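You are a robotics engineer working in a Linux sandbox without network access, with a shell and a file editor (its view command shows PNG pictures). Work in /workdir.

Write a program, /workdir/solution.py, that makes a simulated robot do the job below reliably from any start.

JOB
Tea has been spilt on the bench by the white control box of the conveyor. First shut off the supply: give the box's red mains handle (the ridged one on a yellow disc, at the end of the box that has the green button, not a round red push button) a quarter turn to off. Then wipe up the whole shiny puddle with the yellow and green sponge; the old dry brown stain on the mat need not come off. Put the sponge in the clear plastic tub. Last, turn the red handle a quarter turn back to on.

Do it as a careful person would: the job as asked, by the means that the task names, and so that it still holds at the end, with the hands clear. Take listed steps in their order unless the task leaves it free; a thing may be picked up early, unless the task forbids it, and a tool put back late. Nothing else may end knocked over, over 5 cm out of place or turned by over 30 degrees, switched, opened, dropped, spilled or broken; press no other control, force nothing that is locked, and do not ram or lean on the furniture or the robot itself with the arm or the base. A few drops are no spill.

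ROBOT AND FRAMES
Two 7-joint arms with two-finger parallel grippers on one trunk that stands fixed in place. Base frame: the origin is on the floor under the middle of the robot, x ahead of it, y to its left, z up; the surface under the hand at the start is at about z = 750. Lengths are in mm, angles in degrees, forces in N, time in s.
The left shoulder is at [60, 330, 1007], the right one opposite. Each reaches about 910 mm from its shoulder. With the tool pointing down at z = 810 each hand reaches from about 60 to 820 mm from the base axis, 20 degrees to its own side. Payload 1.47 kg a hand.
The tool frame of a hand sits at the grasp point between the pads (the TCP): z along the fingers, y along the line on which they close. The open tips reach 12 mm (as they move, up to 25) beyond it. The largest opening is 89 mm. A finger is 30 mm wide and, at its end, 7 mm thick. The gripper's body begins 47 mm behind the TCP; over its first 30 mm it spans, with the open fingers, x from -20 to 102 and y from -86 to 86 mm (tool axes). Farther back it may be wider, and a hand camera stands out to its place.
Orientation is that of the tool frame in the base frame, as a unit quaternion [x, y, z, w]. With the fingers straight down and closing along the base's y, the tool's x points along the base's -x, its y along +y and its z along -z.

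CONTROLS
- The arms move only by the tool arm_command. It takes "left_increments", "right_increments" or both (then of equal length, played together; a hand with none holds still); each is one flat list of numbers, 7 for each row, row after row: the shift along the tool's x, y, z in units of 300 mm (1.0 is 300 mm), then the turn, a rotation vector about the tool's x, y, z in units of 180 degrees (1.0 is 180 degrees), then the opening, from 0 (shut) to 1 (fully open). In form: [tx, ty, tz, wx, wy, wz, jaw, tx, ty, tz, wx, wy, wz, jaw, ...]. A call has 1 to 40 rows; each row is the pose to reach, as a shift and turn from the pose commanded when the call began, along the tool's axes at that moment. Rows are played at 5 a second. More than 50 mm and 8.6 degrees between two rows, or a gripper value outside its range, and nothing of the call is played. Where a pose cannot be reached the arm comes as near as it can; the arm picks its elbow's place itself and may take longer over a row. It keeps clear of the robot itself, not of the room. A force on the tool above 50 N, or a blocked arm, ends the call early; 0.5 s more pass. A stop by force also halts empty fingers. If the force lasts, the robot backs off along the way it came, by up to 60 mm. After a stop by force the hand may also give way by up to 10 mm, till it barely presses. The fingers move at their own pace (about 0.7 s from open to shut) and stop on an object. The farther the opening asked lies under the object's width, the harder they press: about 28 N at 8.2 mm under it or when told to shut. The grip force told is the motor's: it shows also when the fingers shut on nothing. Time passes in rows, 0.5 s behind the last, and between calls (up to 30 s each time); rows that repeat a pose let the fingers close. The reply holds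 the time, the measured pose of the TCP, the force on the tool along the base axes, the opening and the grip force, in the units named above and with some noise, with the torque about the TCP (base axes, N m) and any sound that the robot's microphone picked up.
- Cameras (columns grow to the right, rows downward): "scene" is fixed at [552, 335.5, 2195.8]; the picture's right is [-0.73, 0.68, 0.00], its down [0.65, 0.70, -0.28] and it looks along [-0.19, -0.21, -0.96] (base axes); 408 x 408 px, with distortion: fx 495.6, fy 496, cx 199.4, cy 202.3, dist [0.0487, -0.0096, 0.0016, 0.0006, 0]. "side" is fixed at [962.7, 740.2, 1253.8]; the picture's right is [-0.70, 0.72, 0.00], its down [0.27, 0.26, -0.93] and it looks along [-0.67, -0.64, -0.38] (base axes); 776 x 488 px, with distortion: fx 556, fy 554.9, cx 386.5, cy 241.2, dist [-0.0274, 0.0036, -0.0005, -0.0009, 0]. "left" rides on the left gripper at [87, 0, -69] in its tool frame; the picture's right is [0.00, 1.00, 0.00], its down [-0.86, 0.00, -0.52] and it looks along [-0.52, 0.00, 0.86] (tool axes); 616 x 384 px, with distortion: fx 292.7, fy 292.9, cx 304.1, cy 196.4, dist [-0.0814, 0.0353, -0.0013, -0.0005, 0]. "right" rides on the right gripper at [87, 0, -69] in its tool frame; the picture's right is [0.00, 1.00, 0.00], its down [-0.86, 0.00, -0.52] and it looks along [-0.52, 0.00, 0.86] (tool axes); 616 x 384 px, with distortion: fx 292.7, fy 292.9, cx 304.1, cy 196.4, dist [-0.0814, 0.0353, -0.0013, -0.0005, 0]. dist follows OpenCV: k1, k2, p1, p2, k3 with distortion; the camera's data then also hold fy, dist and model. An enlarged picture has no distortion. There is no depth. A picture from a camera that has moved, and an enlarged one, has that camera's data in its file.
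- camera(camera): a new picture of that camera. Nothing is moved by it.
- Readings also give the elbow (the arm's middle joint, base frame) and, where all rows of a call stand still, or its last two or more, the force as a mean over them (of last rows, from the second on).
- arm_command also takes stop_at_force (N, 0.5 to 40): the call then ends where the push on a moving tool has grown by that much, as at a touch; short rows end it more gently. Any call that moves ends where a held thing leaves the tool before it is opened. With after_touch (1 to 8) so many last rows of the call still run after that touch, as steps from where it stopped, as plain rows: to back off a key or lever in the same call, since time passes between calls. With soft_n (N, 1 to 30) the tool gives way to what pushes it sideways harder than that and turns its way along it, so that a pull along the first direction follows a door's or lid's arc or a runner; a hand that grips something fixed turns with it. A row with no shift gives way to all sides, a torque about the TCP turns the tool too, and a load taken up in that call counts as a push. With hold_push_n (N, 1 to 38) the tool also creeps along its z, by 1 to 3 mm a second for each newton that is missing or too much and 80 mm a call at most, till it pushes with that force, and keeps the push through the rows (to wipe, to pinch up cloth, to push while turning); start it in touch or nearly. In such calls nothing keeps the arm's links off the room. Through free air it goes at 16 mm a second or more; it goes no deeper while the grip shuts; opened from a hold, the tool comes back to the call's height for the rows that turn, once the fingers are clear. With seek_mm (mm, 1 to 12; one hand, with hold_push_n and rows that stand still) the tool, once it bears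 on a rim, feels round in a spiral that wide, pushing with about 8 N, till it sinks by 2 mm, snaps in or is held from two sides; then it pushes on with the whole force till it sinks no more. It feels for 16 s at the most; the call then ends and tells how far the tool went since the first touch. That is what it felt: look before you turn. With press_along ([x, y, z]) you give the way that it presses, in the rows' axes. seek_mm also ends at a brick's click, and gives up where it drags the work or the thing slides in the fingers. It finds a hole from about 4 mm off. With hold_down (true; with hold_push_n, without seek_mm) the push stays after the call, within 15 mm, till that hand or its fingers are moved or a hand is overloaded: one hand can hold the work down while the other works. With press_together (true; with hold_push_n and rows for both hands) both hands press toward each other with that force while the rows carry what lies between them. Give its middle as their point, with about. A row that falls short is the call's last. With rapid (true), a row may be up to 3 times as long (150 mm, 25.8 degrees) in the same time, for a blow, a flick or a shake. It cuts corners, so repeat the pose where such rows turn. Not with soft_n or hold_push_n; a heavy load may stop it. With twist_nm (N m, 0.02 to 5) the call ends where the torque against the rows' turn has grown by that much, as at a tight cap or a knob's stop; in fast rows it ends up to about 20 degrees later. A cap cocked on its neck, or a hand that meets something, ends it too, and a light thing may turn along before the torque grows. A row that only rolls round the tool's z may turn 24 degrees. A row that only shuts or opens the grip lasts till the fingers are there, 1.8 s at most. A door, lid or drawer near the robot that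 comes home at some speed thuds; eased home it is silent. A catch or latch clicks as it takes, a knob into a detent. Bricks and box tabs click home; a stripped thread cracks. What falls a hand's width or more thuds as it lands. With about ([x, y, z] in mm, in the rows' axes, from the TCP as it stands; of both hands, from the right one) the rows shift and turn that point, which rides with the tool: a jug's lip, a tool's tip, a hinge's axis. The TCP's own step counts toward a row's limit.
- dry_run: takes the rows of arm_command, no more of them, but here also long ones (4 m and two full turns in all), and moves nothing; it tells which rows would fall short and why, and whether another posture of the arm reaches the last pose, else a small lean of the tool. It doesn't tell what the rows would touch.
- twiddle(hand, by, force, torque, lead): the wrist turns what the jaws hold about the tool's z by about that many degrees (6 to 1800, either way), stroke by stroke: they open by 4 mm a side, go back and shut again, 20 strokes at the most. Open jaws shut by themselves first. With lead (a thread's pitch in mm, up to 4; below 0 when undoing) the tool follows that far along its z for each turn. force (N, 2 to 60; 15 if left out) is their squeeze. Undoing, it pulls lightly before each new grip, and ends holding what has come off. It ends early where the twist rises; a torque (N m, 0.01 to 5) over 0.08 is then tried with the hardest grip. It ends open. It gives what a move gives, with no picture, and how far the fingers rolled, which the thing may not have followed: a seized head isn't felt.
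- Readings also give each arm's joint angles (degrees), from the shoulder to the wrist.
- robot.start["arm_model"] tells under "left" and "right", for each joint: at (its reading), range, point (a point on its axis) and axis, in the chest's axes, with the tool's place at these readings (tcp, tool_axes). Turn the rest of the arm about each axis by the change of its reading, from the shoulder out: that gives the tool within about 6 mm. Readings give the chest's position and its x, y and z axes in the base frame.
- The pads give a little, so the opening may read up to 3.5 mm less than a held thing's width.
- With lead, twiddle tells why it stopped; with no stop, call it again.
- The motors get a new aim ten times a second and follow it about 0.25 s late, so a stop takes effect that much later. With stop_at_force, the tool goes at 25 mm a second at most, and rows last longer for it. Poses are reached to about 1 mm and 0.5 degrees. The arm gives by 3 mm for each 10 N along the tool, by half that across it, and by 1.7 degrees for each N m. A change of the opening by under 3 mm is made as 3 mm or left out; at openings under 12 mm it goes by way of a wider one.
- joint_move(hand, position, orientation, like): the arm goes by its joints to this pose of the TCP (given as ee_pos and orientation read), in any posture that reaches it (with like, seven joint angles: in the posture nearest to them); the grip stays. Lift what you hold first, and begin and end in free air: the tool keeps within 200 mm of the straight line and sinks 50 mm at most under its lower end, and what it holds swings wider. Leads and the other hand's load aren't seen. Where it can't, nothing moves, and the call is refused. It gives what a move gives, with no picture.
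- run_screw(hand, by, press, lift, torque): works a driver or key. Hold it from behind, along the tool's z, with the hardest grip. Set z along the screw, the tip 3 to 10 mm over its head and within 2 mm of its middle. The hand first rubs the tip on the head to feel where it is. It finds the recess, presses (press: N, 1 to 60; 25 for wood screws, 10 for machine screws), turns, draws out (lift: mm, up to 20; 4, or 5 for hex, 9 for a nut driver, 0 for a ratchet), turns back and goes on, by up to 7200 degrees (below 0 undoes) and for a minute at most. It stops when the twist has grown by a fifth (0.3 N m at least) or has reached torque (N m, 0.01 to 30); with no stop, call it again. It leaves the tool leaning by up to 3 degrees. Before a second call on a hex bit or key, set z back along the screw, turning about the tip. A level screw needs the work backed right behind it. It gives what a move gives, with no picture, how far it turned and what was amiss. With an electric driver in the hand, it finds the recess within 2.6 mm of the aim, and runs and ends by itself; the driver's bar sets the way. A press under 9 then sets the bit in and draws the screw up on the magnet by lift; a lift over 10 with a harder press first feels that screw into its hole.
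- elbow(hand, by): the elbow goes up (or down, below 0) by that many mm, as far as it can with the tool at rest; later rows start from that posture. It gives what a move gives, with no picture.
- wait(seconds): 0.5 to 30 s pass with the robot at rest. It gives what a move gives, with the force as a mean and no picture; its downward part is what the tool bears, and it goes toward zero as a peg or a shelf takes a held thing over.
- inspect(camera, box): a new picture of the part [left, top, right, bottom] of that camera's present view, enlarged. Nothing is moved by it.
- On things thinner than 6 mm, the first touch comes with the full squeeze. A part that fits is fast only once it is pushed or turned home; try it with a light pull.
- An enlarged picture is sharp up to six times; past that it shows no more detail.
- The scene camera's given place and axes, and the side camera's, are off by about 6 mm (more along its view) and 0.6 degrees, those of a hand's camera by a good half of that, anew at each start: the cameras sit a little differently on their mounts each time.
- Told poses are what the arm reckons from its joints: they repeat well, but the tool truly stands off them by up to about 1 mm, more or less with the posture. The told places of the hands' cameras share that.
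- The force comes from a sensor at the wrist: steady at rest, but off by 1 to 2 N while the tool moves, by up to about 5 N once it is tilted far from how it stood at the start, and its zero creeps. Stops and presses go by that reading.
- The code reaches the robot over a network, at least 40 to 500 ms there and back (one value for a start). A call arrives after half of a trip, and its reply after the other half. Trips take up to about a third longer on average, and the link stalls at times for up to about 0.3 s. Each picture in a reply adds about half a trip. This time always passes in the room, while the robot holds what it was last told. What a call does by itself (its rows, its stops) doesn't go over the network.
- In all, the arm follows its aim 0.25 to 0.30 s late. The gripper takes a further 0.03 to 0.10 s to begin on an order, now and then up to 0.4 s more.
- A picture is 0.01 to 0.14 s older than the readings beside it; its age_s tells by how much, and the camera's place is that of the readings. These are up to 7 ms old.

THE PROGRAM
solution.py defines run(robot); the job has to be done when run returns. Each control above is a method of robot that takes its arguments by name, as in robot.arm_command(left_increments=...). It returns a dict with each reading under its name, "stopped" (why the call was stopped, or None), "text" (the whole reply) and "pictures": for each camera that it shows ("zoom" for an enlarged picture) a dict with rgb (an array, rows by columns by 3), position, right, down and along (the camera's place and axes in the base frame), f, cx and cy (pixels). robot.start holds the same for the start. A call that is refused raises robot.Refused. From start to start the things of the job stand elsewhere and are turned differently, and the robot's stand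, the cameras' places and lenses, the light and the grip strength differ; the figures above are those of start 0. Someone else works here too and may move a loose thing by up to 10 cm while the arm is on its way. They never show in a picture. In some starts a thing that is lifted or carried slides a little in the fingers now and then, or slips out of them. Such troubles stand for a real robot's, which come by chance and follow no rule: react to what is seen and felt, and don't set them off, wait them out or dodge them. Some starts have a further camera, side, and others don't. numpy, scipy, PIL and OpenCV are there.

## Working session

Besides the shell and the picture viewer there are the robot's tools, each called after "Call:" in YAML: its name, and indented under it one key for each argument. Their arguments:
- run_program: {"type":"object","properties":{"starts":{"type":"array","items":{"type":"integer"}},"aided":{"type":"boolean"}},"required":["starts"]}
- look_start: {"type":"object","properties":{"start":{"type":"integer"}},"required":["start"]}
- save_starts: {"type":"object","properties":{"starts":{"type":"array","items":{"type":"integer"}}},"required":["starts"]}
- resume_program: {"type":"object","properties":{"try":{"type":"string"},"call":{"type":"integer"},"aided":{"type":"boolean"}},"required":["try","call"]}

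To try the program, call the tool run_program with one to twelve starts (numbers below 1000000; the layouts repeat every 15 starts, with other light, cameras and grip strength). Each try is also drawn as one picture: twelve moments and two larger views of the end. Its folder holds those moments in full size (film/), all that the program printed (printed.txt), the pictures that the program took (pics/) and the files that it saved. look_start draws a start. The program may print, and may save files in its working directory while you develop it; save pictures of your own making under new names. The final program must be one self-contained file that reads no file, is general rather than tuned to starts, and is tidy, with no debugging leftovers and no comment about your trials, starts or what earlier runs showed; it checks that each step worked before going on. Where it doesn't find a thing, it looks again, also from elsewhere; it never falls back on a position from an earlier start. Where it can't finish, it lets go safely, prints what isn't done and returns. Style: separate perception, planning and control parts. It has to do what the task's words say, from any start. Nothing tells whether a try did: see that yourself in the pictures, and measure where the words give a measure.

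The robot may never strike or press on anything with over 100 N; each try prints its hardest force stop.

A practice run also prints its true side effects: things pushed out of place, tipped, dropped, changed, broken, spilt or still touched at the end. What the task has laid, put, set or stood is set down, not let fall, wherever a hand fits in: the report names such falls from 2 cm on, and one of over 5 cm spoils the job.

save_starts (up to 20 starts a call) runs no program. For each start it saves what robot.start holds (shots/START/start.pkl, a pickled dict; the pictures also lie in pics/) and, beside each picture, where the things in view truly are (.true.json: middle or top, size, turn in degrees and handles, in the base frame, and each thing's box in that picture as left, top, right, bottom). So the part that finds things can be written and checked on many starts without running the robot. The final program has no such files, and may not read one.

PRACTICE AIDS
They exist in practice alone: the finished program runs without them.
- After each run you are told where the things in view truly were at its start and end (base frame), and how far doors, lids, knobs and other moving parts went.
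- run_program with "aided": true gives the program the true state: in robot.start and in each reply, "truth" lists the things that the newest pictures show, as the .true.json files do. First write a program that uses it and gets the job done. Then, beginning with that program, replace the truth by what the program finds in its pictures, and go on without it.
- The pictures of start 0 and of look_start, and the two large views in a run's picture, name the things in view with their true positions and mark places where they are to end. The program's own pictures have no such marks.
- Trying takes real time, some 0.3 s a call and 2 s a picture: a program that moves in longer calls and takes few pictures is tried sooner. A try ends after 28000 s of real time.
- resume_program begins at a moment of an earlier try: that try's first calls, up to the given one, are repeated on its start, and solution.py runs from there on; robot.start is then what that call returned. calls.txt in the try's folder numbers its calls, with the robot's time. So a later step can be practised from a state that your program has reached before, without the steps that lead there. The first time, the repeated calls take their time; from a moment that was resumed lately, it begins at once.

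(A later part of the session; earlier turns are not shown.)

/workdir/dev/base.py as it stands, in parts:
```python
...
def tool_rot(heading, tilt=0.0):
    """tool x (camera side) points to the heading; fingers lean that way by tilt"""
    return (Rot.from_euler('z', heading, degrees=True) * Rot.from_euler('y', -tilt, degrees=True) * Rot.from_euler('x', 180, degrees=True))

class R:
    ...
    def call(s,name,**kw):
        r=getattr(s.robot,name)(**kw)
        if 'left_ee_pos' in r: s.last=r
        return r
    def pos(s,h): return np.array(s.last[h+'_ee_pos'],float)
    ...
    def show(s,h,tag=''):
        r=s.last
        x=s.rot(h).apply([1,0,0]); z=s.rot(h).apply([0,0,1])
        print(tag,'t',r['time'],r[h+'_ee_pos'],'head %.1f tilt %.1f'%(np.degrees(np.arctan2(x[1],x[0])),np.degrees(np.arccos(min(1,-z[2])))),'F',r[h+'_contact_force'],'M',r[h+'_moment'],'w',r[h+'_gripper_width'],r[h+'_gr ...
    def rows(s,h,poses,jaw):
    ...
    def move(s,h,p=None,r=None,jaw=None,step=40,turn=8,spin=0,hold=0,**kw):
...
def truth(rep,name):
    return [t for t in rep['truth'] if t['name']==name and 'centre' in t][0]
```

Call:
run_program:
  starts: [12]
  aided: true

```text
start 12: the program ran to its end; ended at 24 s after 21 calls; force stops 0; side effects: sponge was laid on the spill, not wiped over it; sponge was let fall 3 cm into its place; picture: runs/005_start12/film.png
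truly, at the start (base frame, mm): belt mains switch middle [670.0, -205.0, 815.0], turned to 90.0 degrees (shut 0.0, open 90.0); sponge middle [927.0, 257.0, 766.0]; clear plastic tub top [606.0, 219.0, 754.0], turned -96.0 degrees; green start button middle [670.0, -270.0, 814.0], slid to -0.0 (shut 0.0, open 4.0); red stop button middle [670.0, -325.0, 814.0], slid to -0.0 (shut 0.0, open 4.0); belt speed dial middle [670.0, -385.0, 815.0], turned to 60.0 degrees (shut 0.0, open 120.0); emergency stop middle [672.0, -455.0, 830.0], slid to 0.0 (shut 0.0, open 8.0); clear plastic tub middle [606.0, 219.0, 778.0], turned -96.0 degrees; counter reset button middle [742.0, -392.0, 814.0], slid to -0.0 (shut 0.0, open 4.0)
truly, at the end (base frame, mm): belt mains switch middle [670.0, -205.0, 815.0], turned to 90.0 degrees (shut 0.0, open 90.0); sponge middle [924.0, 243.0, 766.0]; clear plastic tub top [606.0, 219.0, 754.0], turned -96.0 degrees; clear plastic tub middle [606.0, 219.0, 778.0], turned -96.0 degrees; digital scale tare button middle [914.0, 5.0, 769.0], slid to -0.0 (shut 0.0, open 2.0); digital scale middle [1000.0, 60.0, 759.0], turned -90.0 degrees; dusting brush middle [860.0, 550.0, 758.0], turned -20.0 degrees; green start button middle [670.0, -270.0, 814.0], slid to -0.0 (shut 0.0, open 4.0); red stop button middle [670.0, -325.0, 814.0], slid to -0.0 (shut 0.0, open 4.0); belt speed dial middle [670.0, -385.0, 815.0], turned to 60.0 degrees (shut 0.0, open 120.0); emergency stop middle [672.0, -455.0, 830.0], slid to 0.0 (shut 0.0, open 8.0); black watch shell middle [883.0, -188.0, 759.0], turned -88.0 degrees; counter reset button middle [742.0, -392.0, 814.0], slid to -0.0 (shut 0.0, open 4.0); black watch shell middle [933.0, -183.0, 759.0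], turned -82.0 degrees; cleaner spray middle [1100.0, 520.0, 885.0], turned 110.0 degrees
truly, parts that move: belt mains switch turns from 0 (shut) to 90 (open) degrees: 90 at the start, 90 to 90 on the way, 90 at the end; green start button slides from 0 (shut) to 4 (open) mm: -0 at the start, -0 to -0 on the way, -0 at the end; red stop button slides from 0 (shut) to 4 (open) mm: -0 at the start, -0 to -0 on the way, -0 at the end; belt speed dial turns from 0 (shut) to 120 (open) degrees: 60 at the start, 60 to 60 on the way, 60 at the end; emergency stop slides from 0 (shut) to 8 (open) mm: 0 at the start, 0 to 0 on the way, 0 at the end; counter reset button slides from 0 (shut) to 4 (open) mm: -0 at the start, -0 to -0 on the way, -0 at the end; digital scale tare button slides from 0 (shut) to 2 (open) mm: -0 at the start, -0 to -0 on the way, -0 at the end
766.0] [[979.0, 271.0, 753.0], [934.0, 310.0, 753.0], [875.0, 243.0, 767.0], [920.0, 203.0, 753.0]]
 t 9.6 [909.7, 256.9, 830.2] head -5.0 tilt 51.6 F [-0.3, -0.1, -0.2] M [0.0, -0.02, 0.01] w 25.0 0.1 q [10.5, 68.8, -6.7, 57.2, 24.9, 2.8, -18.1] None
   sponge [927.0, 257.0, 766.0] [[979.0, 271.0, 753.0], [934.0, 310.0, 753.0], [875.0, 243.0, 767.0], [920.0, 203.0, 753.0]]
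touch t 12.6 [909.9, 257.2, 807.9] head -5.0 tilt 51.7 F [-0.1, -0.1, 2.1] M [0.02, 0.05, 0.01] w 25.0 0.0 q [9.9, 72.1, -5.7, 55.1, 24.5, 1.4, -18.3] stopped in row 11 (left hand): the force on the tool changed by as much as was asked; the commanded pose now lies on the row's line, as far along as the tool got
press t 13.8 [909.9, 257.3, 805.9] head -5.0 tilt 51.9 F [-0.2, -0.1, 2.9] M [0.02, 0.03, 0.01] w 25.0 0.1 q [9.8, 72.4, -5.5, 54.9, 24.4, 1.2, -18.4] None
   sponge [927.0, 257.0, 766.0] [[979.0, 271.0, 753.0], [934.0, 310.0, 753.0], [875.0, 242.0, 753.0], [920.0, 203.0, 753.0]]
drag t 15.4 [885.3, 251.3, 806.8] head -5.0 tilt 52.2 F [1.4, 0.9, 4.2] M [0.04, -0.05, 0.03] w 25.0 0.0 q [9.5, 65.8, -1.8, 67.3, 24.9, -5.8, -21.2] None
   sponge [911.0, 252.0, 777.0] [[961.0, 264.0, 796.0], [911.0, 305.0, 790.0], [861.0, 240.0, 765.0], [911.0, 198.0, 760.0]]
drag t 17.1 [858.4, 242.7, 805.8] head -5.3 tilt 52.5 F [1.0, 1.4, 4.8] M [0.12, -0.09, 0.07] w 25.3 0.9 q [9.0, 60.7, 1.4, 77.6, 24.8, -11.8, -22.7] None
   sponge [890.0, 247.0, 783.0] [[924.0, 273.0, 811.0], [878.0, 298.0, 792.0], [856.0, 225.0, 754.0], [901.0, 194.0, 769.0]]
drag t 18.7 [832.5, 232.7, 799.7] head -5.3 tilt 51.9 F [-0.5, -0.3, -0.1] M [0.02, -0.03, 0.02] w 25.0 0.0 q [8.6, 57.2, 3.8, 85.5, 24.7, -16.0, -23.1] None
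   sponge [924.0, 243.0, 766.0] [[976.0, 228.0, 753.0], [957.0, 285.0, 753.0], [872.0, 257.0, 779.0], [891.0, 200.0, 779.0]]
drag t 20.3 [809.5, 225.7, 805.1] head -5.3 tilt 51.9 F [0.2, 0.2, 0.2] M [-0.02, 0.07, -0.05] w 25.0 0.1 q [8.5, 53.2, 5.4, 92.6, 24.8, -19.5, -23.0] None
   sponge [924.0, 243.0, 766.0] [[976.0, 228.0, 779.0], [957.0, 285.0, 779.0], [872.0, 257.0, 779.0], [891.0, 200.0, 779.0]]
drag t 21.9 [783.7, 218.1, 805.8] head -5.3 tilt 52.0 F [0.1, -0.3, 0.3] M [0.04, 0.07, 0.03] w 25.0 0.1 q [8.3, 49.9, 7.0, 99.6, 24.8, -23.5, -22.6] None
   sponge [924.0, 243.0, 766.0] [[976.0, 228.0, 779.0], [957.0, 285.0, 779.0], [872.0, 257.0, 779.0], [891.0, 200.0, 779.0]]
   sponge [924.0, 243.0, 766.0] [[976.0, 228.0, 779.0], [957.0, 285.0, 779.0], [872.0, 257.0, 779.0], [891.0, 200.0, 779.0]]
```

```bash
cd /workdir; cat dev/base.py > solution.py; cat >> solution.py <<'E'
def run(robot):
    b=R(robot)
    t0=truth(robot.start,'sponge'); c=np.array(t0['centre'])
    def sp():
        r=b.call('camera',camera=h)
        try:
            t=truth(r,'sponge'); C=np.array(t['corners']); print('   sponge',t['centre'],t['top_z'],np.round(C[:,:2]).astype(int).tolist()); return np.array(t['centre'])
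        except Exception as e: print('not seen')
    h='left'
    if c[0]>900:
        b.move(h,[640,250,950],tool_rot(0,30),spin=180)
        R0=tool_rot(28,55); u=np.array([np.cos(np.radians(49)),np.sin(np.radians(49)),0])
        g=c-22*u; g[2]=781
        b.move(h,g+[-20,-10,90],R0); b.show(h); sp()
        b.move(h,g,step=15); b.show(h); sp()
        b.move(h,jaw=45,hold=3); b.show(h); sp()
        b.call('inspect',camera='side',box=[150,100,650,450])
        b.move(h,g+[0,0,15],step=10); b.show(h); sp()
        b.move(h,[720,70,796],tool_rot(0,55),step=20); b.show(h); sp()
        b.call('inspect',camera='side',box=[150,100,650,450])
        b.move(h,[720,70,770],step=3,stop_at_force=1.5); b.show(h); sp()
        b.move(h,jaw=80,hold=2); b.move(h,b.pos(h)+[0,0,70]); sp()
    else:
        a=np.arctan2(c[1]-330,c[0]-60); u=np.array([np.cos(a),np.sin(a),0])
        b.move(h,[640,150,950],tool_rot(0,30),spin=180)
        off=15 if c[1]>70 or c[1]<0 else 25
        p=c+off*u; p[2]=830
        b.move(h,p+[0,0,30],tool_rot(np.degrees(a),50),jaw=25); b.show(h); sp()
        b.move(h,p-[0,0,40],step=3,stop_at_force=2); b.show(h,'touch')
        b.move(h,b.pos(h)-[0,0,3],hold=2); b.show(h,'press')
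        q=b.pos(h)-[0,0,1]
        sp()
        for i in range(1,6):
            b.move(h,q-20*i*u,step=8); b.show(h,'drag')
            sp()
        b.call('inspect',camera='side',box=[150,100,650,450])
        b.move(h,b.pos(h)+[0,0,50]); sp()
E
sed -i "s/'q',r\[h+'_joint angles'\],r\['stopped'\])/'q',np.round(r[h+'_joint angles']).astype(int).tolist(),(r['stopped'] or '')[:40])/" dev/base.py solution.py
```

```text
(no output)
```

Call:
run_program:
  starts: [12,6,3]
  aided: true

```text
start 12: the program ran to its end; ended at 24 s after 18 calls; force stops 0; side effects: sponge was laid on the spill, not wiped over it; picture: runs/006_start12/film.png
truly, at the start (base frame, mm): belt mains switch middle [670.0, -205.0, 815.0], turned to 90.0 degrees (shut 0.0, open 90.0); sponge middle [927.0, 257.0, 766.0]; clear plastic tub top [606.0, 219.0, 754.0], turned -96.0 degrees; green start button middle [670.0, -270.0, 814.0], slid to -0.0 (shut 0.0, open 4.0); red stop button middle [670.0, -325.0, 814.0], slid to -0.0 (shut 0.0, open 4.0); belt speed dial middle [670.0, -385.0, 815.0], turned to 60.0 degrees (shut 0.0, open 120.0); emergency stop middle [672.0, -455.0, 830.0], slid to 0.0 (shut 0.0, open 8.0); clear plastic tub middle [606.0, 219.0, 778.0], turned -96.0 degrees; counter reset button middle [742.0, -392.0, 814.0], slid to -0.0 (shut 0.0, open 4.0)
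truly, at the end (base frame, mm): belt mains switch middle [670.0, -205.0, 815.0], turned to 90.0 degrees (shut 0.0, open 90.0); sponge middle [742.0, 75.0, 766.0]; clear plastic tub top [606.0, 219.0, 754.0], turned -96.0 degrees; clear plastic tub middle [606.0, 219.0, 778.0], turned -96.0 degrees; digital scale tare button middle [914.0, 5.0, 769.0], slid to -0.0 (shut 0.0, open 2.0); digital scale middle [1000.0, 60.0, 759.0], turned -90.0 degrees; black watch shell middle [883.0, -188.0, 759.0], turned -88.0 degrees; black watch shell middle [933.0, -183.0, 759.0], turned -82.0 degrees; green start button middle [670.0, -270.0, 814.0], slid to -0.0 (shut 0.0, open 4.0); red stop button middle [670.0, -325.0, 814.0], slid to -0.0 (shut 0.0, open 4.0); black watch shell middle [885.0, -245.0, 759.0], turned -95.0 degrees; black watch shell middle [983.0, -183.0, 759.0], turned -96.0 degrees; belt speed dial middle [670.0, -385.0, 815.0], turned to 60.0 degrees (shut 0.0, open 120.0); black watch shell middle [935.0, -244.0, 759.0], turned -94.0 degrees; emergency stop middle [672.0, -455.0, 830.0], slid to 0.0 (shut 0.0, open 8.0); black watch shell middle [1033.0, -183.0, 759.0], turned -98.0 degrees
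truly, parts that move: belt mains switch turns from 0 (shut) to 90 (open) degrees: 90 at the start, 90 to 90 on the way, 90 at the end; green start button slides from 0 (shut) to 4 (open) mm: -0 at the start, -0 to -0 on the way, -0 at the end; red stop button slides from 0 (shut) to 4 (open) mm: -0 at the start, -0 to -0 on the way, -0 at the end; belt speed dial turns from 0 (shut) to 120 (open) degrees: 60 at the start, 60 to 60 on the way, 60 at the end; emergency stop slides from 0 (shut) to 8 (open) mm: 0 at the start, 0 to 0 on the way, 0 at the end; counter reset button slides from 0 (shut) to 4 (open) mm: -0 at the start, -0 to -0 on the way, -0 at the end; digital scale tare button slides from 0 (shut) to 2 (open) mm: -0 at the start, -0 to -0 on the way, -0 at the end
 t 8.9 [891.9, 231.2, 871.0] head 27.9 tilt 55.0 F [0.0, -0.2, 0.2] M [0.01, 0.02, 0.01] w 89.0 0.2 q [37, 76, -55, 56, 14, 23, 52] 
   sponge [927.0, 257.0, 766.0] 782.0 [[979, 271], [934, 310], [875, 243], [920, 203]]
 t 11.3 [912.5, 241.8, 781.1] head 27.9 tilt 55.0 F [0.2, 0.2, 0.1] M [-0.02, 0.03, -0.03] w 89.0 0.1 q [21, 95, -57, 23, 12, 32, 62] 
   sponge [927.0, 257.0, 766.0] 782.0 [[979, 271], [934, 310], [875, 243], [920, 203]]
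 t 13.3 [912.6, 240.5, 783.9] head 27.9 tilt 55.2 F [-1.8, -0.1, 3.1] M [0.03, 0.03, 0.04] w 47.4 6.6 q [21, 94, -57, 23, 12, 32, 62] 
   sponge [931.0, 256.0, 766.0] 784.0 [[985, 267], [937, 308], [877, 247], [923, 211]]
 t 15.7 [912.5, 240.9, 792.6] head 27.9 tilt 55.0 F [-0.2, -0.2, 0.1] M [0.01, 0.0, -0.01] w 46.7 5.1 q [24, 91, -56, 31, 12, 29, 60] 
   sponge [932.0, 256.0, 772.0] 790.0 [[987, 266], [939, 308], [878, 248], [924, 211]]
 t 19.1 [720.0, 69.8, 796.0] head -0.0 tilt 55.3 F [0.2, 0.0, 0.4] M [0.0, 0.09, -0.01] w 46.7 5.1 q [63, 61, -44, 106, 10, -18, 41] 
   sponge [744.0, 74.0, 775.0] 793.0 [[797, 57], [775, 116], [693, 92], [716, 37]]
 t 21.2 [720.1, 69.4, 787.1] head -0.2 tilt 55.2 F [0.1, 0.0, 1.0] M [0.0, 0.07, -0.01] w 46.7 6.1 q [62, 62, -44, 105, 11, -19, 41] stopped in row 5 (left hand): the force 
   sponge [744.0, 74.0, 767.0] 785.0 [[797, 57], [775, 115], [693, 92], [716, 38]]
   sponge [742.0, 75.0, 766.0] 782.0 [[795, 62], [775, 118], [690, 89], [710, 32]]

start 6: the program ran to its end; ended at 25 s after 19 calls; force stops 0; side effects: sponge was laid on the spill, not wiped over it; picture: runs/006_start6/film.png
truly, at the start (base frame, mm): belt mains switch middle [670.0, -255.0, 815.0], turned to 90.0 degrees (shut 0.0, open 90.0); sponge middle [813.0, 64.0, 766.0]; clear plastic tub top [622.0, 243.0, 754.0], turned 159.0 degrees; green start button middle [670.0, -320.0, 814.0], slid to -0.0 (shut 0.0, open 4.0); red stop button middle [670.0, -375.0, 814.0], slid to -0.0 (shut 0.0, open 4.0)
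truly, at the end (base frame, mm): belt mains switch middle [670.0, -255.0, 815.0], turned to 90.0 degrees (shut 0.0, open 90.0); sponge middle [720.0, 100.0, 766.0]; clear plastic tub top [622.0, 243.0, 754.0], turned 159.0 degrees; clear plastic tub middle [622.0, 243.0, 778.0], turned 159.0 degrees; digital scale tare button middle [914.0, -45.0, 769.0], slid to -0.0 (shut 0.0, open 2.0); digital scale middle [1000.0, 10.0, 759.0], turned -90.0 degrees; black watch shell middle [883.0, -238.0, 759.0], turned -88.0 degrees; black watch shell middle [933.0, -233.0, 759.0], turned -82.0 degrees; black watch shell middle [983.0, -233.0, 759.0], turned -96.0 degrees; green start button middle [670.0, -320.0, 814.0], slid to -0.0 (shut 0.0, open 4.0); black watch shell middle [885.0, -295.0, 759.0], turned -95.0 degrees; black watch shell middle [935.0, -294.0, 759.0], turned -94.0 degrees; black watch shell middle [1033.0, -233.0, 759.0], turned -98.0 degrees; red stop button middle [670.0, -375.0, 814.0], slid to -0.0 (shut 0.0, open 4.0)
truly, parts that move: belt mains switch turns from 0 (shut) to 90 (open) degrees: 90 at the start, 90 to 90 on the way, 90 at the end; green start button slides from 0 (shut) to 4 (open) mm: -0 at the start, -0 to -0 on the way, -0 at the end; red stop button slides from 0 (shut) to 4 (open) mm: -0 at the start, -0 to -0 on the way, -0 at the end; digital scale tare button slides from 0 (shut) to 2 (open) mm: -0 at the start, -0 to -0 on the way, -0 at the end
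 t 9.4 [835.6, 56.1, 860.1] head -19.2 tilt 49.6 F [-0.2, -0.1, -0.2] M [0.02, 0.0, 0.05] w 24.9 0.1 q [21, 57, -2, 73, 10, 0, -8] 
   sponge [813.0, 64.0, 766.0] 782.0 [[861, 88], [809, 118], [765, 39], [817, 10]]
touch t 14.7 [836.7, 54.8, 802.4] head -19.3 tilt 49.6 F [0.1, -0.5, 1.3] M [0.03, -0.04, 0.08] w 24.9 0.1 q [21, 64, 0, 69, 10, -4, -8] stopped in row 22 (left hand): the force
press t 15.9 [836.3, 54.9, 799.5] head -19.3 tilt 49.7 F [0.5, -0.4, 2.1] M [-0.01, -0.07, 0.04] w 24.9 0.1 q [21, 65, 0, 70, 10, -4, -8] 
   sponge [814.0, 64.0, 767.0] 784.0 [[862, 87], [809, 118], [765, 39], [819, 10]]
drag t 17.3 [819.4, 60.9, 800.4] head -19.5 tilt 50.0 F [3.0, -1.7, 3.3] M [0.01, -0.11, 0.06] w 24.9 0.0 q [20, 61, 1, 77, 9, -8, -9] 
   sponge [803.0, 68.0, 766.0] 782.0 [[852, 92], [800, 122], [754, 45], [806, 14]]
drag t 18.7 [799.2, 68.2, 800.1] head -19.4 tilt 50.1 F [3.6, -1.8, 3.7] M [0.01, -0.12, 0.05] w 24.9 0.0 q [19, 57, 2, 85, 9, -12, -10] 
   sponge [784.0, 76.0, 766.0] 783.0 [[835, 98], [783, 130], [735, 54], [786, 21]]
drag t 20.1 [779.9, 74.2, 799.3] head -19.4 tilt 50.2 F [4.1, -1.4, 4.6] M [-0.03, -0.14, 0.01] w 24.9 0.0 q [18, 54, 3, 91, 9, -16, -10] 
   sponge [767.0, 82.0, 766.0] 783.0 [[818, 103], [766, 136], [718, 61], [768, 27]]
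drag t 21.4 [760.9, 82.0, 798.8] head -19.4 tilt 50.3 F [4.9, -2.2, 4.8] M [-0.01, -0.11, 0.03] w 24.9 0.0 q [18, 51, 4, 97, 8, -19, -10] 
   sponge [749.0, 89.0, 766.0] 783.0 [[800, 110], [748, 144], [699, 69], [749, 34]]
drag t 22.9 [742.5, 87.6, 798.7] head -19.4 tilt 50.3 F [4.9, -1.8, 4.8] M [-0.02, -0.18, 0.03] w 24.9 0.0 q [17, 49, 5, 103, 8, -22, -10] 
   sponge [731.0, 96.0, 766.0] 784.0 [[782, 116], [730, 150], [681, 75], [732, 41]]
   sponge [720.0, 100.0, 766.0] 782.0 [[770, 121], [720, 154], [670, 79], [720, 46]]

start 3: the program ran to its end; ended at 23 s after 19 calls; force stops 0; side effects: sponge was laid on the spill, not wiped over it; picture: runs/006_start3/film.png
truly, at the start (base frame, mm): belt mains switch middle [720.0, -205.0, 815.0], turned to 90.0 degrees (shut 0.0, open 90.0); sponge middle [803.0, 88.0, 766.0]; clear plastic tub top [728.0, 373.0, 754.0], turned 0.0 degrees
truly, at the end (base frame, mm): belt mains switch middle [720.0, -205.0, 815.0], turned to 90.0 degrees (shut 0.0, open 90.0); sponge middle [746.0, 90.0, 766.0]; clear plastic tub top [728.0, 373.0, 754.0], turned 0.0 degrees; clear plastic tub middle [728.0, 373.0, 778.0], turned 0.0 degrees; digital scale tare button middle [964.0, 5.0, 769.0], slid to -0.0 (shut 0.0, open 2.0); digital scale middle [1050.0, 60.0, 759.0], turned -90.0 degrees; black watch shell middle [933.0, -188.0, 759.0], turned -88.0 degrees; green start button middle [720.0, -270.0, 814.0], slid to -0.0 (shut 0.0, open 4.0); black watch shell middle [983.0, -183.0, 759.0], turned -82.0 degrees; black watch shell middle [935.0, -245.0, 759.0], turned -95.0 degrees; black watch shell middle [1033.0, -183.0, 759.0], turned -96.0 degrees; red stop button middle [720.0,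 -325.0, 814.0], slid to -0.0 (shut 0.0, open 4.0)
truly, parts that move: belt mains switch turns from 0 (shut) to 90 (open) degrees: 90 at the start, 90 to 90 on the way, 90 at the end; digital scale tare button slides from 0 (shut) to 2 (open) mm: -0 at the start, -0 to -0 on the way, -0 at the end; green start button slides from 0 (shut) to 4 (open) mm: -0 at the start, -0 to -0 on the way, -0 at the end; red stop button slides from 0 (shut) to 4 (open) mm: -0 at the start, -0 to -0 on the way, -0 at the end
 t 8.7 [817.6, 84.2, 859.7] head -18.2 tilt 49.8 F [1.2, 1.1, 0.4] M [-0.1, 0.16, -0.14] w 24.8 0.1 q [21, 52, -1, 83, 18, -4, -16] 
   sponge [803.0, 88.0, 766.0] 782.0 [[857, 86], [784, 138], [749, 90], [822, 37]]
touch t 13.6 [817.5, 83.3, 807.0] head -18.2 tilt 49.8 F [1.3, 1.5, 1.9] M [-0.12, 0.17, -0.17] w 24.8 0.0 q [20, 58, 1, 80, 17, -9, -17] stopped in row 21 (left hand): the force
press t 14.8 [817.4, 83.5, 804.9] head -18.2 tilt 49.8 F [1.5, 1.2, 3.1] M [-0.1, 0.18, -0.16] w 24.8 0.0 q [19, 59, 2, 80, 17, -9, -17] 
   sponge [803.0, 88.0, 766.0] 782.0 [[857, 86], [784, 138], [749, 90], [822, 37]]
drag t 16.2 [799.2, 89.0, 804.8] head -18.2 tilt 50.1 F [4.0, 0.0, 3.2] M [-0.12, 0.05, -0.12] w 24.8 0.1 q [18, 55, 4, 87, 17, -13, -18] 
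   sponge [791.0, 91.0, 767.0] 786.0 [[846, 89], [773, 142], [738, 93], [811, 40]]
drag t 17.6 [779.6, 95.6, 804.3] head -18.2 tilt 50.2 F [5.0, -0.3, 4.1] M [-0.15, 0.02, -0.15] w 24.8 0.0 q [16, 52, 6, 93, 16, -16, -18] 
   sponge [774.0, 97.0, 767.0] 790.0 [[829, 94], [757, 147], [722, 98], [795, 45]]
drag t 19.0 [760.8, 101.4, 805.2] head -18.3 tilt 50.3 F [5.1, 0.3, 4.1] M [-0.16, 0.06, -0.19] w 24.8 0.1 q [15, 50, 7, 99, 15, -20, -18] 
   sponge [757.0, 102.0, 767.0] 792.0 [[812, 101], [739, 152], [705, 103], [780, 51]]
drag t 20.4 [741.7, 108.1, 803.7] head -18.2 tilt 50.3 F [5.1, -0.6, 4.8] M [-0.15, 0.05, -0.13] w 24.8 0.0 q [13, 47, 9, 105, 14, -23, -18] 
   sponge [745.0, 105.0, 768.0] 795.0 [[800, 100], [728, 156], [693, 108], [765, 53]]
drag t 21.8 [722.5, 113.4, 805.7] head -18.2 tilt 50.6 F [5.3, -1.2, 6.0] M [-0.17, -0.01, -0.15] w 24.8 0.1 q [12, 45, 10, 110, 14, -26, -17] 
   sponge [731.0, 109.0, 771.0] 806.0 [[782, 104], [717, 162], [680, 114], [748, 57]]
   sponge [746.0, 90.0, 766.0] 782.0 [[796, 70], [745, 144], [696, 110], [747, 36]]
```

```bash
cd /workdir; cat > dev/p1_core.py <<'E'
"""Turn the mains off, wipe up the tea, put the sponge in the tub, turn the mains on.

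Parts: shared geometry, perception (pictures to things), planning (things to poses),
control (poses to robot calls) and the job that ties them together.
Lengths are in mm, angles in degrees, forces in N, all in the robot's base frame.
"""
from dataclasses import dataclass, replace
from functools import lru_cache
from itertools import product

import cv2
import numpy as np
from scipy import ndimage, optimize
from scipy.spatial.transform import Rotation

# ======================================================================================
# Sizes and shared geometry
# ======================================================================================

BENCH_Z = 750.0
UP = np.array([0.0, 0.0, 1.0])

SPONGE_SIZE = (90.0, 60.0, 32.0)
TUB_SIZE = (200.0, 122.0, 56.0)
TUB_FOOT = (174.0, 96.0)
TUB_FLOOR = 4.0

PANEL_Z = BENCH_Z + 55.0        # top of the control box
HUB_Z = PANEL_Z + 5.0           # the handle's ridge stands on a round hub
RIDGE_Z = PANEL_Z + 22.5
DISC_RADIUS = 20.0
BUTTON_SPACING = 65.0           # from the handle to the green button
ON, OFF = -45.0, 45.0           # the pointer's angle from the panel's upright direction

FULL_OPENING = 88.8
FINGER_HALF_WIDTH = 15.0
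CAMERA_AT = np.array([87.0, 0.0, -69.0])
CAMERA_AXES = np.array([[0.0, 1.0, 0.0], [-0.856, 0.0, -0.517], [-0.517, 0.0, 0.856]])


class Failed(Exception):
    """A step that could not be done."""


class Slipped(Failed):
    """The sponge is no longer in the fingers."""


def unit(heading):
    return np.array([np.cos(np.radians(heading)), np.sin(np.radians(heading))])


def bearing(vector):
    return float(np.degrees(np.arctan2(vector[1], vector[0])))


def wrap(angle, period=360.0):
    return (angle + period / 2) % period - period / 2


def at_height(xy, z):
    xy = np.asarray(xy, float)
    return np.concatenate([xy, np.full(xy.shape[:-1] + (1,), float(z))], axis=-1)


def box_points(low, high, spacing=15.0):
    """A grid of points that fills an axis-aligned box."""
    axes = [np.linspace(a, b, int(np.ceil(abs(b - a) / spacing)) + 1) for a, b in zip(low, high)]
    return np.stack(np.meshgrid(*axes), axis=-1).reshape(-1, len(axes))


@dataclass(frozen=True)
class Pose:
    """A tool pose: the camera's side faces `heading`, and the fingers lean that way by `tilt`."""
    pos: np.ndarray
    heading: float
    tilt: float

    @property
    def rot(self):
        ahead, left = at_height(unit(self.heading), 0), at_height(unit(self.heading + 90), 0)
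        cos, sin = unit(self.tilt)
        return np.column_stack([cos * ahead + sin * UP, -left, sin * ahead - cos * UP])

    def carry(self, points):
        """Points of the tool frame, in the base frame."""
        return self.pos + points @ self.rot.T

    def moved(self, shift):
        return replace(self, pos=self.pos + shift)

    def no_lower_than(self, z):
        return self.moved(UP * max(0.0, z - self.pos[2]))

    def towards(self, other, share):
        return Pose(self.pos + share * (other.pos - self.pos),
                    self.heading + share * (other.heading - self.heading),
                    self.tilt + share * (other.tilt - self.tilt))


@dataclass(frozen=True)
class Block:
    """An upright box that stands on the bench, with its length along `heading`."""
    centre: np.ndarray
    heading: float
    size: tuple

    @property
    def top(self):
        return BENCH_Z + self.size[2]

    @property
    def axes(self):
        return np.array([unit(self.heading), unit(self.heading + 90)])

    def footprint(self, margin=0.0, spacing=10.0):
        half = np.array(self.size[:2]) / 2 + margin
        return self.centre + box_points(-half, half, spacing) @ self.axes

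    def outside(self, points):
        """How far points lie outside the footprint; below zero inside it."""
        local = (points[..., :2] - self.centre) @ self.axes.T
        return (np.abs(local) - np.array(self.size[:2]) / 2).max(axis=-1)

    def gap(self, points):
        return np.maximum(self.outside(points), points[..., 2] - self.top)

    def agrees_with(self, other, distance, angle):
        return (np.linalg.norm(self.centre - other.centre) < distance
                and abs(wrap(self.heading - other.heading, 180)) < angle)


@dataclass(frozen=True)
class Switch:
    """The mains handle: its axis, and the direction in which the panel's lettering stands."""
    centre: np.ndarray
    upright: float

    def blocks(self):
        """The control box and its row of controls."""
        axes = np.array([unit(self.upright), unit(self.upright + 90)])
        return [Block(self.centre + np.array([35, -120]) @ axes, self.upright, (165, 355, 55)),
                Block(self.centre + np.array([35, -130]) @ axes, self.upright, (120, 300, 95))]


def tip_reach(opening):
    """How far the fingertips stand beyond the TCP."""
    return float(np.interp(opening, [0, 30, 50, 60, 70, FULL_OPENING],
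                           [25.0, 25.3, 23.1, 21.4, 18.9, 12.5]))


@lru_cache(maxsize=None)
def finger_points(opening):
    """The two fingers with their links, as points of the tool frame."""
    tip, inner = tip_reach(opening), opening / 2
    pad = box_points((-15, inner, tip - 36), (15, inner + 10, tip), 10)
    knuckle = box_points((-15, inner, tip - 50), (15, inner + 24, tip - 40), 12)
    link = box_points((-15, inner, tip - 72), (15, inner + 42, tip - 52), 14)
    finger = np.vstack([pad, knuckle, link])
    return finger, finger * [1, -1, 1]


@lru_cache(maxsize=None)
def hand_points(opening):
    """Fingers, camera, gripper body and wrist, as points of the tool frame."""
    return np.vstack([*finger_points(opening),
                      box_points((60, -20, -85), (104, 20, -47), 20),
                      box_points((-20, -50, -77), (20, 50, -47), 20),
                      box_points((-42, -55, -250), (42, 55, -80), 28)])


E
cat > dev/p3_plan.py <<'E'
# ======================================================================================
# Planning
# ======================================================================================

SPONGE_GRIP = 44.0              # opening asked round the sponge
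SPONGE_RELEASE = 68.0
WORKING_TILTS = (15, 10, 20, 5, 25, 0, 30)      # leans fit for wiping and the tub, best first
FETCHING_TILTS = (20, 30, 40, 50, 55, 60)
WIPE_MARGIN = 12.0              # the sponge's edge passes the spill's by this much
LOW_CARRY = 28.0                # lift of a carried sponge over the bench
RIM_CARRY = TUB_SIZE[2] + 22.0  # and over the tub's rim


class Reach:
    """What one arm can reach, from its model."""

    def __init__(self, model, chest):
        points = np.array(model["point"], float)
        shoulder, elbow, wrist = points[1], points[3], points[5]
        self.shoulder = np.array(chest, float) + shoulder
        self.length = np.linalg.norm(elbow - shoulder) + np.linalg.norm(wrist - elbow)
        hand = np.array(model["tcp"]) - wrist
        self.hand_along = hand @ np.array(model["tool_axes"])[2]
        self.hand_across = np.sqrt(hand @ hand - self.hand_along ** 2)

    def slack(self, pose):
        """By how much the arm is short of being stretched at this pose."""
        line = pose.pos - self.shoulder
        along = line @ pose.rot[:, 2]
        across = np.sqrt(max(line @ line - along ** 2, 0.0))
        return self.length - np.hypot(along - self.hand_along, across - self.hand_across)

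    def outward(self, xy):
        return bearing(xy[:2] - self.shoulder[:2])

    def headings_along(self, xy, axis):
        """The headings along a line that suit the wrist, the more outward one first."""
        outward = self.outward(xy)
        turns = sorted((wrap(axis - outward), wrap(axis + 180 - outward)), key=abs)
        return [outward + turn for turn in turns if abs(turn) <= 115]


@dataclass(frozen=True)
class Grip:
    """How the hand holds the sponge: its lean, and how far behind the sponge's middle."""
    tilt: float
    setback: float = 0.0
    size: tuple = SPONGE_SIZE

    def pose(self, centre, heading, lift=0.0):
        """The tool's pose with the sponge at `centre`, `lift` over the bench."""
        cos, sin = unit(self.tilt)
        tip = tip_reach(SPONGE_GRIP)
        heel = self.size[2] - 21.0 - 3.0 * sin
        height = heel + tip * cos + FINGER_HALF_WIDTH * sin
        behind = self.setback + (tip - 10.0) * sin
        return Pose(at_height(centre - behind * unit(heading), BENCH_Z + height + lift),
                    heading, self.tilt)

    def sponge_points(self):
        """The held sponge, as points of the tool frame."""
        pose = self.pose(np.zeros(2), 0.0)
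        length, width, height = self.size
        points = box_points((-length / 2, -width / 2, BENCH_Z),
                            (length / 2, width / 2, BENCH_Z + height), 11)
        return (points - pose.pos) @ pose.rot

    def points(self):
        return np.vstack([hand_points(SPONGE_GRIP), self.sponge_points()])


@dataclass(frozen=True)
class Pick:
    """A way to take the sponge."""
    grip: Grip
    pose: Pose
    opening: float

    @property
    def hover(self):
        return self.pose.moved(60 * UP - 35 * self.pose.rot[:, 2])


def clearance(points, obstacles):
    return min((block.gap(points).min() for block in obstacles), default=np.inf)


def path_clearance(start, end, points, obstacles):
    steps = int(np.linalg.norm(end.pos - start.pos) / 15 + abs(end.heading - start.heading) / 10)
    return min(clearance(start.towards(end, share).carry(points), obstacles)
               for share in np.linspace(0, 1, steps + 2))


def plan_view(reach, target, distance, heading=None):
    """A pose from which the hand's camera looks at a point, from as nearly above as it can."""
    heading = reach.outward(target) if heading is None else heading
    for slant in range(0, 60, 5):
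        cos, sin = unit(slant)
        camera = target + distance * at_height(-sin * unit(heading), cos)
        pose = Pose(camera, heading, 25.0 + slant * 0.8)
        pose = pose.moved(-pose.rot @ CAMERA_AT).no_lower_than(BENCH_Z + 150)
        if reach.slack(pose) > 15:
            return pose
    return None


def plan_turn(reach, switch, pointer, goal):
    """The tool's poses at the start and the end of the handle's turn."""
    turn = wrap(goal - pointer)
    heading = reach.headings_along(switch.centre, pointer + turn / 2)[0] - turn / 2
    start = Pose(at_height(switch.centre, HUB_Z + 4.0 + tip_reach(10)), heading, 0.0)
    return start, replace(start, heading=heading + turn)


def plan_pick(reach, sponge, grip, obstacles, skew=0.0, slack=10.0):
    """Take the sponge across its width with this grip, if the hand gets there."""
    for axis in reach.headings_along(sponge.centre, sponge.heading):
        heading = axis - skew * np.sign(axis - reach.outward(sponge.centre))
        shift = grip.setback * (unit(heading) - unit(axis))
        pose = grip.pose(sponge.centre + shift, heading)
        if reach.slack(pose) < slack:
            continue
        for opening in (FULL_OPENING,) if skew else (FULL_OPENING, sponge.size[1] + 14):
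            if clearance(pose.carry(hand_points(opening)), obstacles) > 5:
                return Pick(grip, pose, opening)
    return None


def plan_place(reach, grip, tub):
    """The pose that stands the sponge in the middle of the tub, along its length."""
    for shift in (0.0, 25.0):
        for heading in reach.headings_along(tub.centre, tub.heading):
            pose = grip.pose(tub.centre - shift * unit(heading), heading, TUB_FLOOR)
            if min(reach.slack(pose), reach.slack(pose.moved(RIM_CARRY * UP))) > 8:
                return pose
    return None


def plan_wipe(reach, grip, spill, obstacles):
    """Sideways strokes over the spill, as pairs of end poses, and the share that they cover."""
    body = grip.points()
    body = body[grip.pose(np.zeros(2), 0.0).carry(body)[:, 2] < BENCH_Z + 110]
    half = np.array(grip.size[:2]) / 2 - WIPE_MARGIN
    best, best_share = [], 0.0
    for turn in (0, 15, -15, 30, -30, 50, -50, 70, -70, 90, -90):
        heading = reach.outward(spill.mean(axis=0)) + turn
        axes = np.array([unit(heading), unit(heading + 90)])
        local = spill @ axes.T
        low, high = local.min(axis=0), local.max(axis=0)
        spread = max((high[0] - low[0]) / 2 - half[0], 8.0)
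        lanes = (low[0] + high[0]) / 2 + np.linspace(-spread, spread, int(spread / 25) + 2)
        stations = np.arange(low[1] - 15, high[1] + 20, 5.0)
        strokes, covered = [], np.zeros(len(spill), bool)
        for lane in lanes:
            poses = [grip.pose(np.array([lane, station]) @ axes, heading) for station in stations]
            free = [reach.slack(pose) > 8 and clearance(pose.carry(body), obstacles) > 8
                    for pose in poses]
            runs, count = ndimage.label(free)
            if not count:
                continue
            first, last = np.flatnonzero(runs == np.bincount(runs[runs > 0]).argmax())[[0, -1]]
            strokes.append((poses[first], poses[last]))
            covered |= ((np.abs(local[:, 0] - lane) <= half[0] + 0.5)
                        & (local[:, 1] >= stations[first] - half[1])
                        & (local[:, 1] <= stations[last] + half[1]))
        if covered.mean() > best_share:
            best, best_share = strokes, covered.mean()
        if covered.all():
            break
    return best, best_share


def working_grips(reach, sponge, spill, tub, obstacles):
    """The grips with which the rest of the job can be done, best first."""
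    grips = [Grip(tilt, size=sponge.size) for tilt in WORKING_TILTS]
    grips = [grip for grip in grips if plan_place(reach, grip, tub)]
    if spill is None:
        return grips
    shares = [plan_wipe(reach, grip, spill, obstacles)[1] for grip in grips]
    return [grip for grip, share in zip(grips, shares) if share > 0 and share == max(shares)]


def plan_working_pick(reach, sponge, grips, obstacles, slack=10.0):
    picks = (plan_pick(reach, sponge, grip, obstacles, slack=slack) for grip in grips)
    return next((pick for pick in picks if pick), None)


def plan_fetching_pick(reaches, sponge, obstacles):
    """Any hand's grip on a sponge that lies far off or awkwardly: (hand, pick)."""
    for slack, skew, setback in product((12, 3), (0, 10, 20), (0, 12, 24)):
        for (hand, reach), tilt in product(reaches.items(), FETCHING_TILTS):
            grip = Grip(tilt, setback, sponge.size)
            pick = plan_pick(reach, sponge, grip, obstacles, skew, slack)
            if pick:
                return hand, pick
    return None, None


def plan_handy_spot(reach, grip, sponge, is_free, is_handy, obstacles):
    """The nearest bare spot to lay the sponge where it can be taken properly, as a pose."""
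    shifts = box_points((-300, -300), (300, 300), 20)
    body = np.vstack([hand_points(FULL_OPENING), grip.sponge_points()])
    for shift in sorted(shifts, key=np.linalg.norm):
        centre = sponge.centre + shift
        for turn in (0, 20, -20, 40, -40):
            spot = Block(centre, reach.outward(centre) + turn, sponge.size)
            pose = grip.pose(centre, spot.heading)
            if (reach.slack(pose) > 15 and is_free(spot.footprint(margin=20))
                    and clearance(pose.carry(body), obstacles) > 15 and is_handy(spot)):
                return pose
    return None


HOOK_OPENING = 25.0


def plan_hook(reaches, sponge, obstacles):
    """Fingertips behind the sponge's far side, to draw it nearer: (hand, start, end)."""
    for (hand, reach), tilt in product(reaches.items(), (45, 50, 55, 60)):
        heading = reach.headings_along(sponge.centre, sponge.heading + 90)[0]
        heel = at_height(sponge.centre + (sponge.size[1] / 2 + 7) * unit(heading), sponge.top - 13)
        start = Pose(heel, heading, tilt)
        start = start.moved(-start.rot @ [-FINGER_HALF_WIDTH, 0, tip_reach(HOOK_OPENING)])
        if reach.slack(start) < 3:
            continue
        load = (at_height(sponge.footprint(), BENCH_Z + 10) - start.pos) @ start.rot
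        body = np.vstack([hand_points(HOOK_OPENING), load])
        for length in (80, 60, 40):
            end = start.moved(at_height(-length * unit(heading), 0))
            if path_clearance(start, end, body, obstacles) > 5:
                return hand, start, end
    return None, None, None


def plan_carry(start, end, grip, obstacles):
    """Waypoints that take the held sponge from one pose to another, no higher than needed."""
    body, floor = grip.points(), grip.pose(np.zeros(2), 0.0).pos[2]
    for lift in (LOW_CARRY, RIM_CARRY, RIM_CARRY + 45):
        first, last = start.no_lower_than(floor + lift), end.no_lower_than(floor + lift)
        if path_clearance(first, last, body, obstacles) > 15:
            break
    return [first, last, end]


def plan_loaded_view(reach, grip, targets, sees, obstacles):
    """A low pose beside the targets from which the camera sees them past the held sponge."""
    middle = targets[:, :2].mean(axis=0)
    body = grip.points()
    for lift, distance in product((55, RIM_CARRY, 110, 150), (100, 120, 140)):
        for side, turn in product((90, 60, 30, 0, -60), (0, 25, -25, 50, -50)):
            centre = middle + distance * unit(side)
            pose = grip.pose(centre, reach.outward(centre) + turn, lift)
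            if (reach.slack(pose) > 10 and sees(pose, targets)
                    and clearance(pose.carry(body), obstacles) > 15):
                return pose
    return None


E
cat > dev/p4_control.py <<'E'
# ======================================================================================
# Control
# ======================================================================================

TRAVEL_Z = BENCH_Z + 150.0      # an empty hand clears the box and the tub at this height
ROWS_PER_CALL = 20
ROW_TURN = 7.5


class Arm:
    """One arm with its gripper and camera."""

    def __init__(self, robot, hand):
        self.robot, self.hand, self.reading = robot, hand, robot.start
        model = robot.start["arm_model"][hand]
        self.reach = Reach(model, robot.start["chest position"])
        self.opening = float(self._read("gripper_width"))
        self.grip = None
        # Headings are counted through the middle of the last joint's range, never across its ends.
        self._heading = (self.reach.outward(self._read("ee_pos"))
                         + model["at"][6] * model["axis"][6][2])

    def _read(self, name):
        return np.array(self.reading[f"{self.hand}_{name}"], float)

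    @property
    def _rot(self):
        return Rotation.from_quat(self._read("orientation")).as_matrix()

    @property
    def pose(self):
        rot = self._rot
        heading = self._heading + wrap(bearing(rot[:, 1]) + 90 - self._heading)
        tilt = bearing([-rot[2, 2], rot[:2, 2] @ unit(heading)])
        return Pose(self._read("ee_pos"), heading, tilt)

    @property
    def force(self):
        return self._read("contact_force")

    @property
    def width(self):
        return float(self._read("gripper_width"))

    @property
    def is_gripping(self):
        return self.width > self.opening + 0.7 and self._read("gripper_force") > 1.5

    def _rows(self, poses):
        pos, rot = self._read("ee_pos"), self._rot
        jaw = min(self.opening / FULL_OPENING, 1.0)
        return [float(number) for pose in poses for number in
                (*((pose.pos - pos) @ rot / 300),
                 *(Rotation.from_matrix(rot.T @ pose.rot).as_rotvec() / np.pi), jaw)]

    def _play(self, poses, **options):
        """Play poses as rows, and tell whether a stop ended them early."""
        for first in range(0, len(poses), ROWS_PER_CALL):
            rows = self._rows(poses[first:first + ROWS_PER_CALL])
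            self.reading = self.robot.arm_command(**{f"{self.hand}_increments": rows}, **options)
            self._heading = self.pose.heading
            if self.grip and not self.is_gripping:
                self.grip = None
                raise Slipped("the sponge slipped out of the fingers")
            if self.reading["stopped"]:
                return True
        return False

    def _path(self, waypoints, step, turn=ROW_TURN):
        poses, last = [], self.pose
        for pose in waypoints:
            angle = np.hypot(pose.heading - last.heading, pose.tilt - last.tilt)
            count = int(max(np.linalg.norm(pose.pos - last.pos) / step, angle / turn)) + 1
            poses += [last.towards(pose, (row + 1) / count) for row in range(count)]
            last = pose
        return poses

    def is_at(self, pose, distance=3.0, angle=2.0):
        turn = np.degrees(Rotation.from_matrix(self._rot.T @ pose.rot).magnitude())
        return np.linalg.norm(self.pose.pos - pose.pos) < distance and turn < angle

    def move(self, *waypoints):
        """Go through free air, and make sure of arriving."""
        step = 25.0 if self.grip else 40.0
        for _ in range(3):
            if self._play(self._path(waypoints, step)):
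                raise Failed(f"the {self.hand} arm was stopped on its way")
            if self.is_at(waypoints[-1]):
                return
            waypoints = waypoints[-1:]
        raise Failed(f"the {self.hand} hand does not reach its goal")

    def travel(self, pose):
        """Take the empty hand to a pose, over everything on the bench."""
        start = self.pose
        if np.linalg.norm((pose.pos - start.pos)[:2]) < 15 and abs(pose.heading - start.heading) < 15:
            self.move(pose)
        else:
            self.move(self._raised(start), self._raised(pose), pose)

    def _raised(self, pose):
        raised = pose.no_lower_than(TRAVEL_Z)
        inward = at_height(-unit(self.reach.outward(pose.pos)), 0)
        return raised.moved(inward * max(0.0, 10.0 - self.reach.slack(raised)))

    def feel(self, pose, force):
        """Go slowly towards a pose until something pushes back; tell whether something did."""
        self.rest()
        before = self.force
        for _ in range(4):
            if not self._play(self._path([pose], step=5.0), stop_at_force=force):
                return False
            self.rest()
            if np.linalg.norm(self.force - before) > 0.3 * force:
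                break
        return True

    def rest(self):
        self._play([self.pose] * 2)

    def set_opening(self, opening):
        if abs(opening - self.opening) > 1:
            self.opening = opening
            self.rest()

    def let_go(self, opening):
        self.grip = None
        self.set_opening(opening)

    def twist(self, pose):
        """Turn a held handle about the tool's axis, short of forcing it."""
        goal = replace(self.pose, heading=pose.heading)
        self._play(self._path([goal], step=5.0, turn=5.0), twist_nm=1.2)

    def rub(self, waypoints, push):
        """Slide along the bench through waypoints while pressing down on it."""
        for pose in waypoints:
            level = replace(pose, pos=at_height(pose.pos[:2], self.pose.pos[2]))
            if self._play(self._path([level], step=10.0), hold_push_n=float(push),
                          press_along=[float(n) for n in -UP @ self._rot]):
                raise Failed("the sponge was stopped while wiping")

    def look(self, zoom=1.0, at=None):
        """A picture of the hand's camera, whole or enlarged round a point."""
        view = View(self.robot.camera(camera=self.hand)["pictures"][self.hand])
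        if at is not None:
            reply = self.robot.inspect(camera=self.hand, box=view.box_round(at, zoom))
            view = View(reply["pictures"]["zoom"])
        view.hide(self.pose, self.width, self.grip)
        return view


E
cat > dev/p2a_view.py <<'E'
# ======================================================================================
# Perception
# ======================================================================================

class View:
    """A picture with its camera, and the part of it that the robot's own hand leaves free."""

    def __init__(self, picture):
        self.rgb = np.asarray(picture["rgb"])
        self.origin = np.array(picture["position"], float)
        self.axes = np.array([picture["right"], picture["down"], picture["along"]], float)
        self.focal = np.array([picture["f"], picture.get("fy", picture["f"])], float)
        self.middle = np.array([picture["cx"], picture["cy"]], float)
        self.distortion = np.array(picture.get("dist", np.zeros(5)), float)
        self.free = np.ones(self.rgb.shape[:2], np.uint8)

    def project(self, points):
        """The pixels of base-frame points."""
        local = (points - self.origin) @ self.axes.T
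        x, y = np.moveaxis(np.clip(local[..., :2] / np.maximum(local[..., 2:], 1.0), -2, 2), -1, 0)
        k1, k2, p1, p2, k3 = self.distortion
        r2 = x * x + y * y
        limited = np.minimum(r2, 2.0)
        radial = 1 + limited * (k1 + limited * (k2 + limited * k3))
        bent = [x * radial + 2 * p1 * x * y + p2 * (r2 + 2 * x * x),
                y * radial + 2 * p2 * x * y + p1 * (r2 + 2 * y * y)]
        return np.stack(bent, axis=-1) * self.focal + self.middle

    def hide(self, pose, opening, grip=None):
        """Mark what the fingers, and the sponge between them, cover."""
        parts = list(finger_points(round(opening))) + ([grip.sponge_points()] if grip else [])
        for part in parts:
            for slop in product((-4, 4), (-4, 4), (2,)):
                pixels = self.project(pose.carry(part + slop)).astype(np.int32)
                cv2.fillConvexPoly(self.free, cv2.convexHull(pixels), 0)

    def from_pose(self, pose, opening, grip):
        """The same camera as it would stand with the tool at another pose."""
        other = copy(self)
        other.origin, other.axes = pose.carry(CAMERA_AT), CAMERA_AXES @ pose.rot.T
        other.free = np.ones_like(self.free)
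        other.hide(pose, opening, grip)
        return other

    def shows(self, points):
        """For each point, whether it lies in the free part of the picture."""
        columns, rows = np.moveaxis(np.round(self.project(points)).astype(int), -1, 0)
        height, width = self.free.shape
        inside = (rows >= 2) & (rows < height - 2) & (columns >= 2) & (columns < width - 2)
        return inside & (self.free[rows.clip(0, height - 1), columns.clip(0, width - 1)] > 0)

    def box_round(self, point, zoom):
        size = np.array(self.free.shape[::-1])
        corner = np.clip(self.project(point) - size / zoom / 2, 0, size - size / zoom)
        return [int(n) for n in (*corner, *(corner + size / zoom))]


E
sed -i 's/^from dataclasses/from copy import copy\nfrom dataclasses/' dev/p1_core.py
```

```text
(no output)
```

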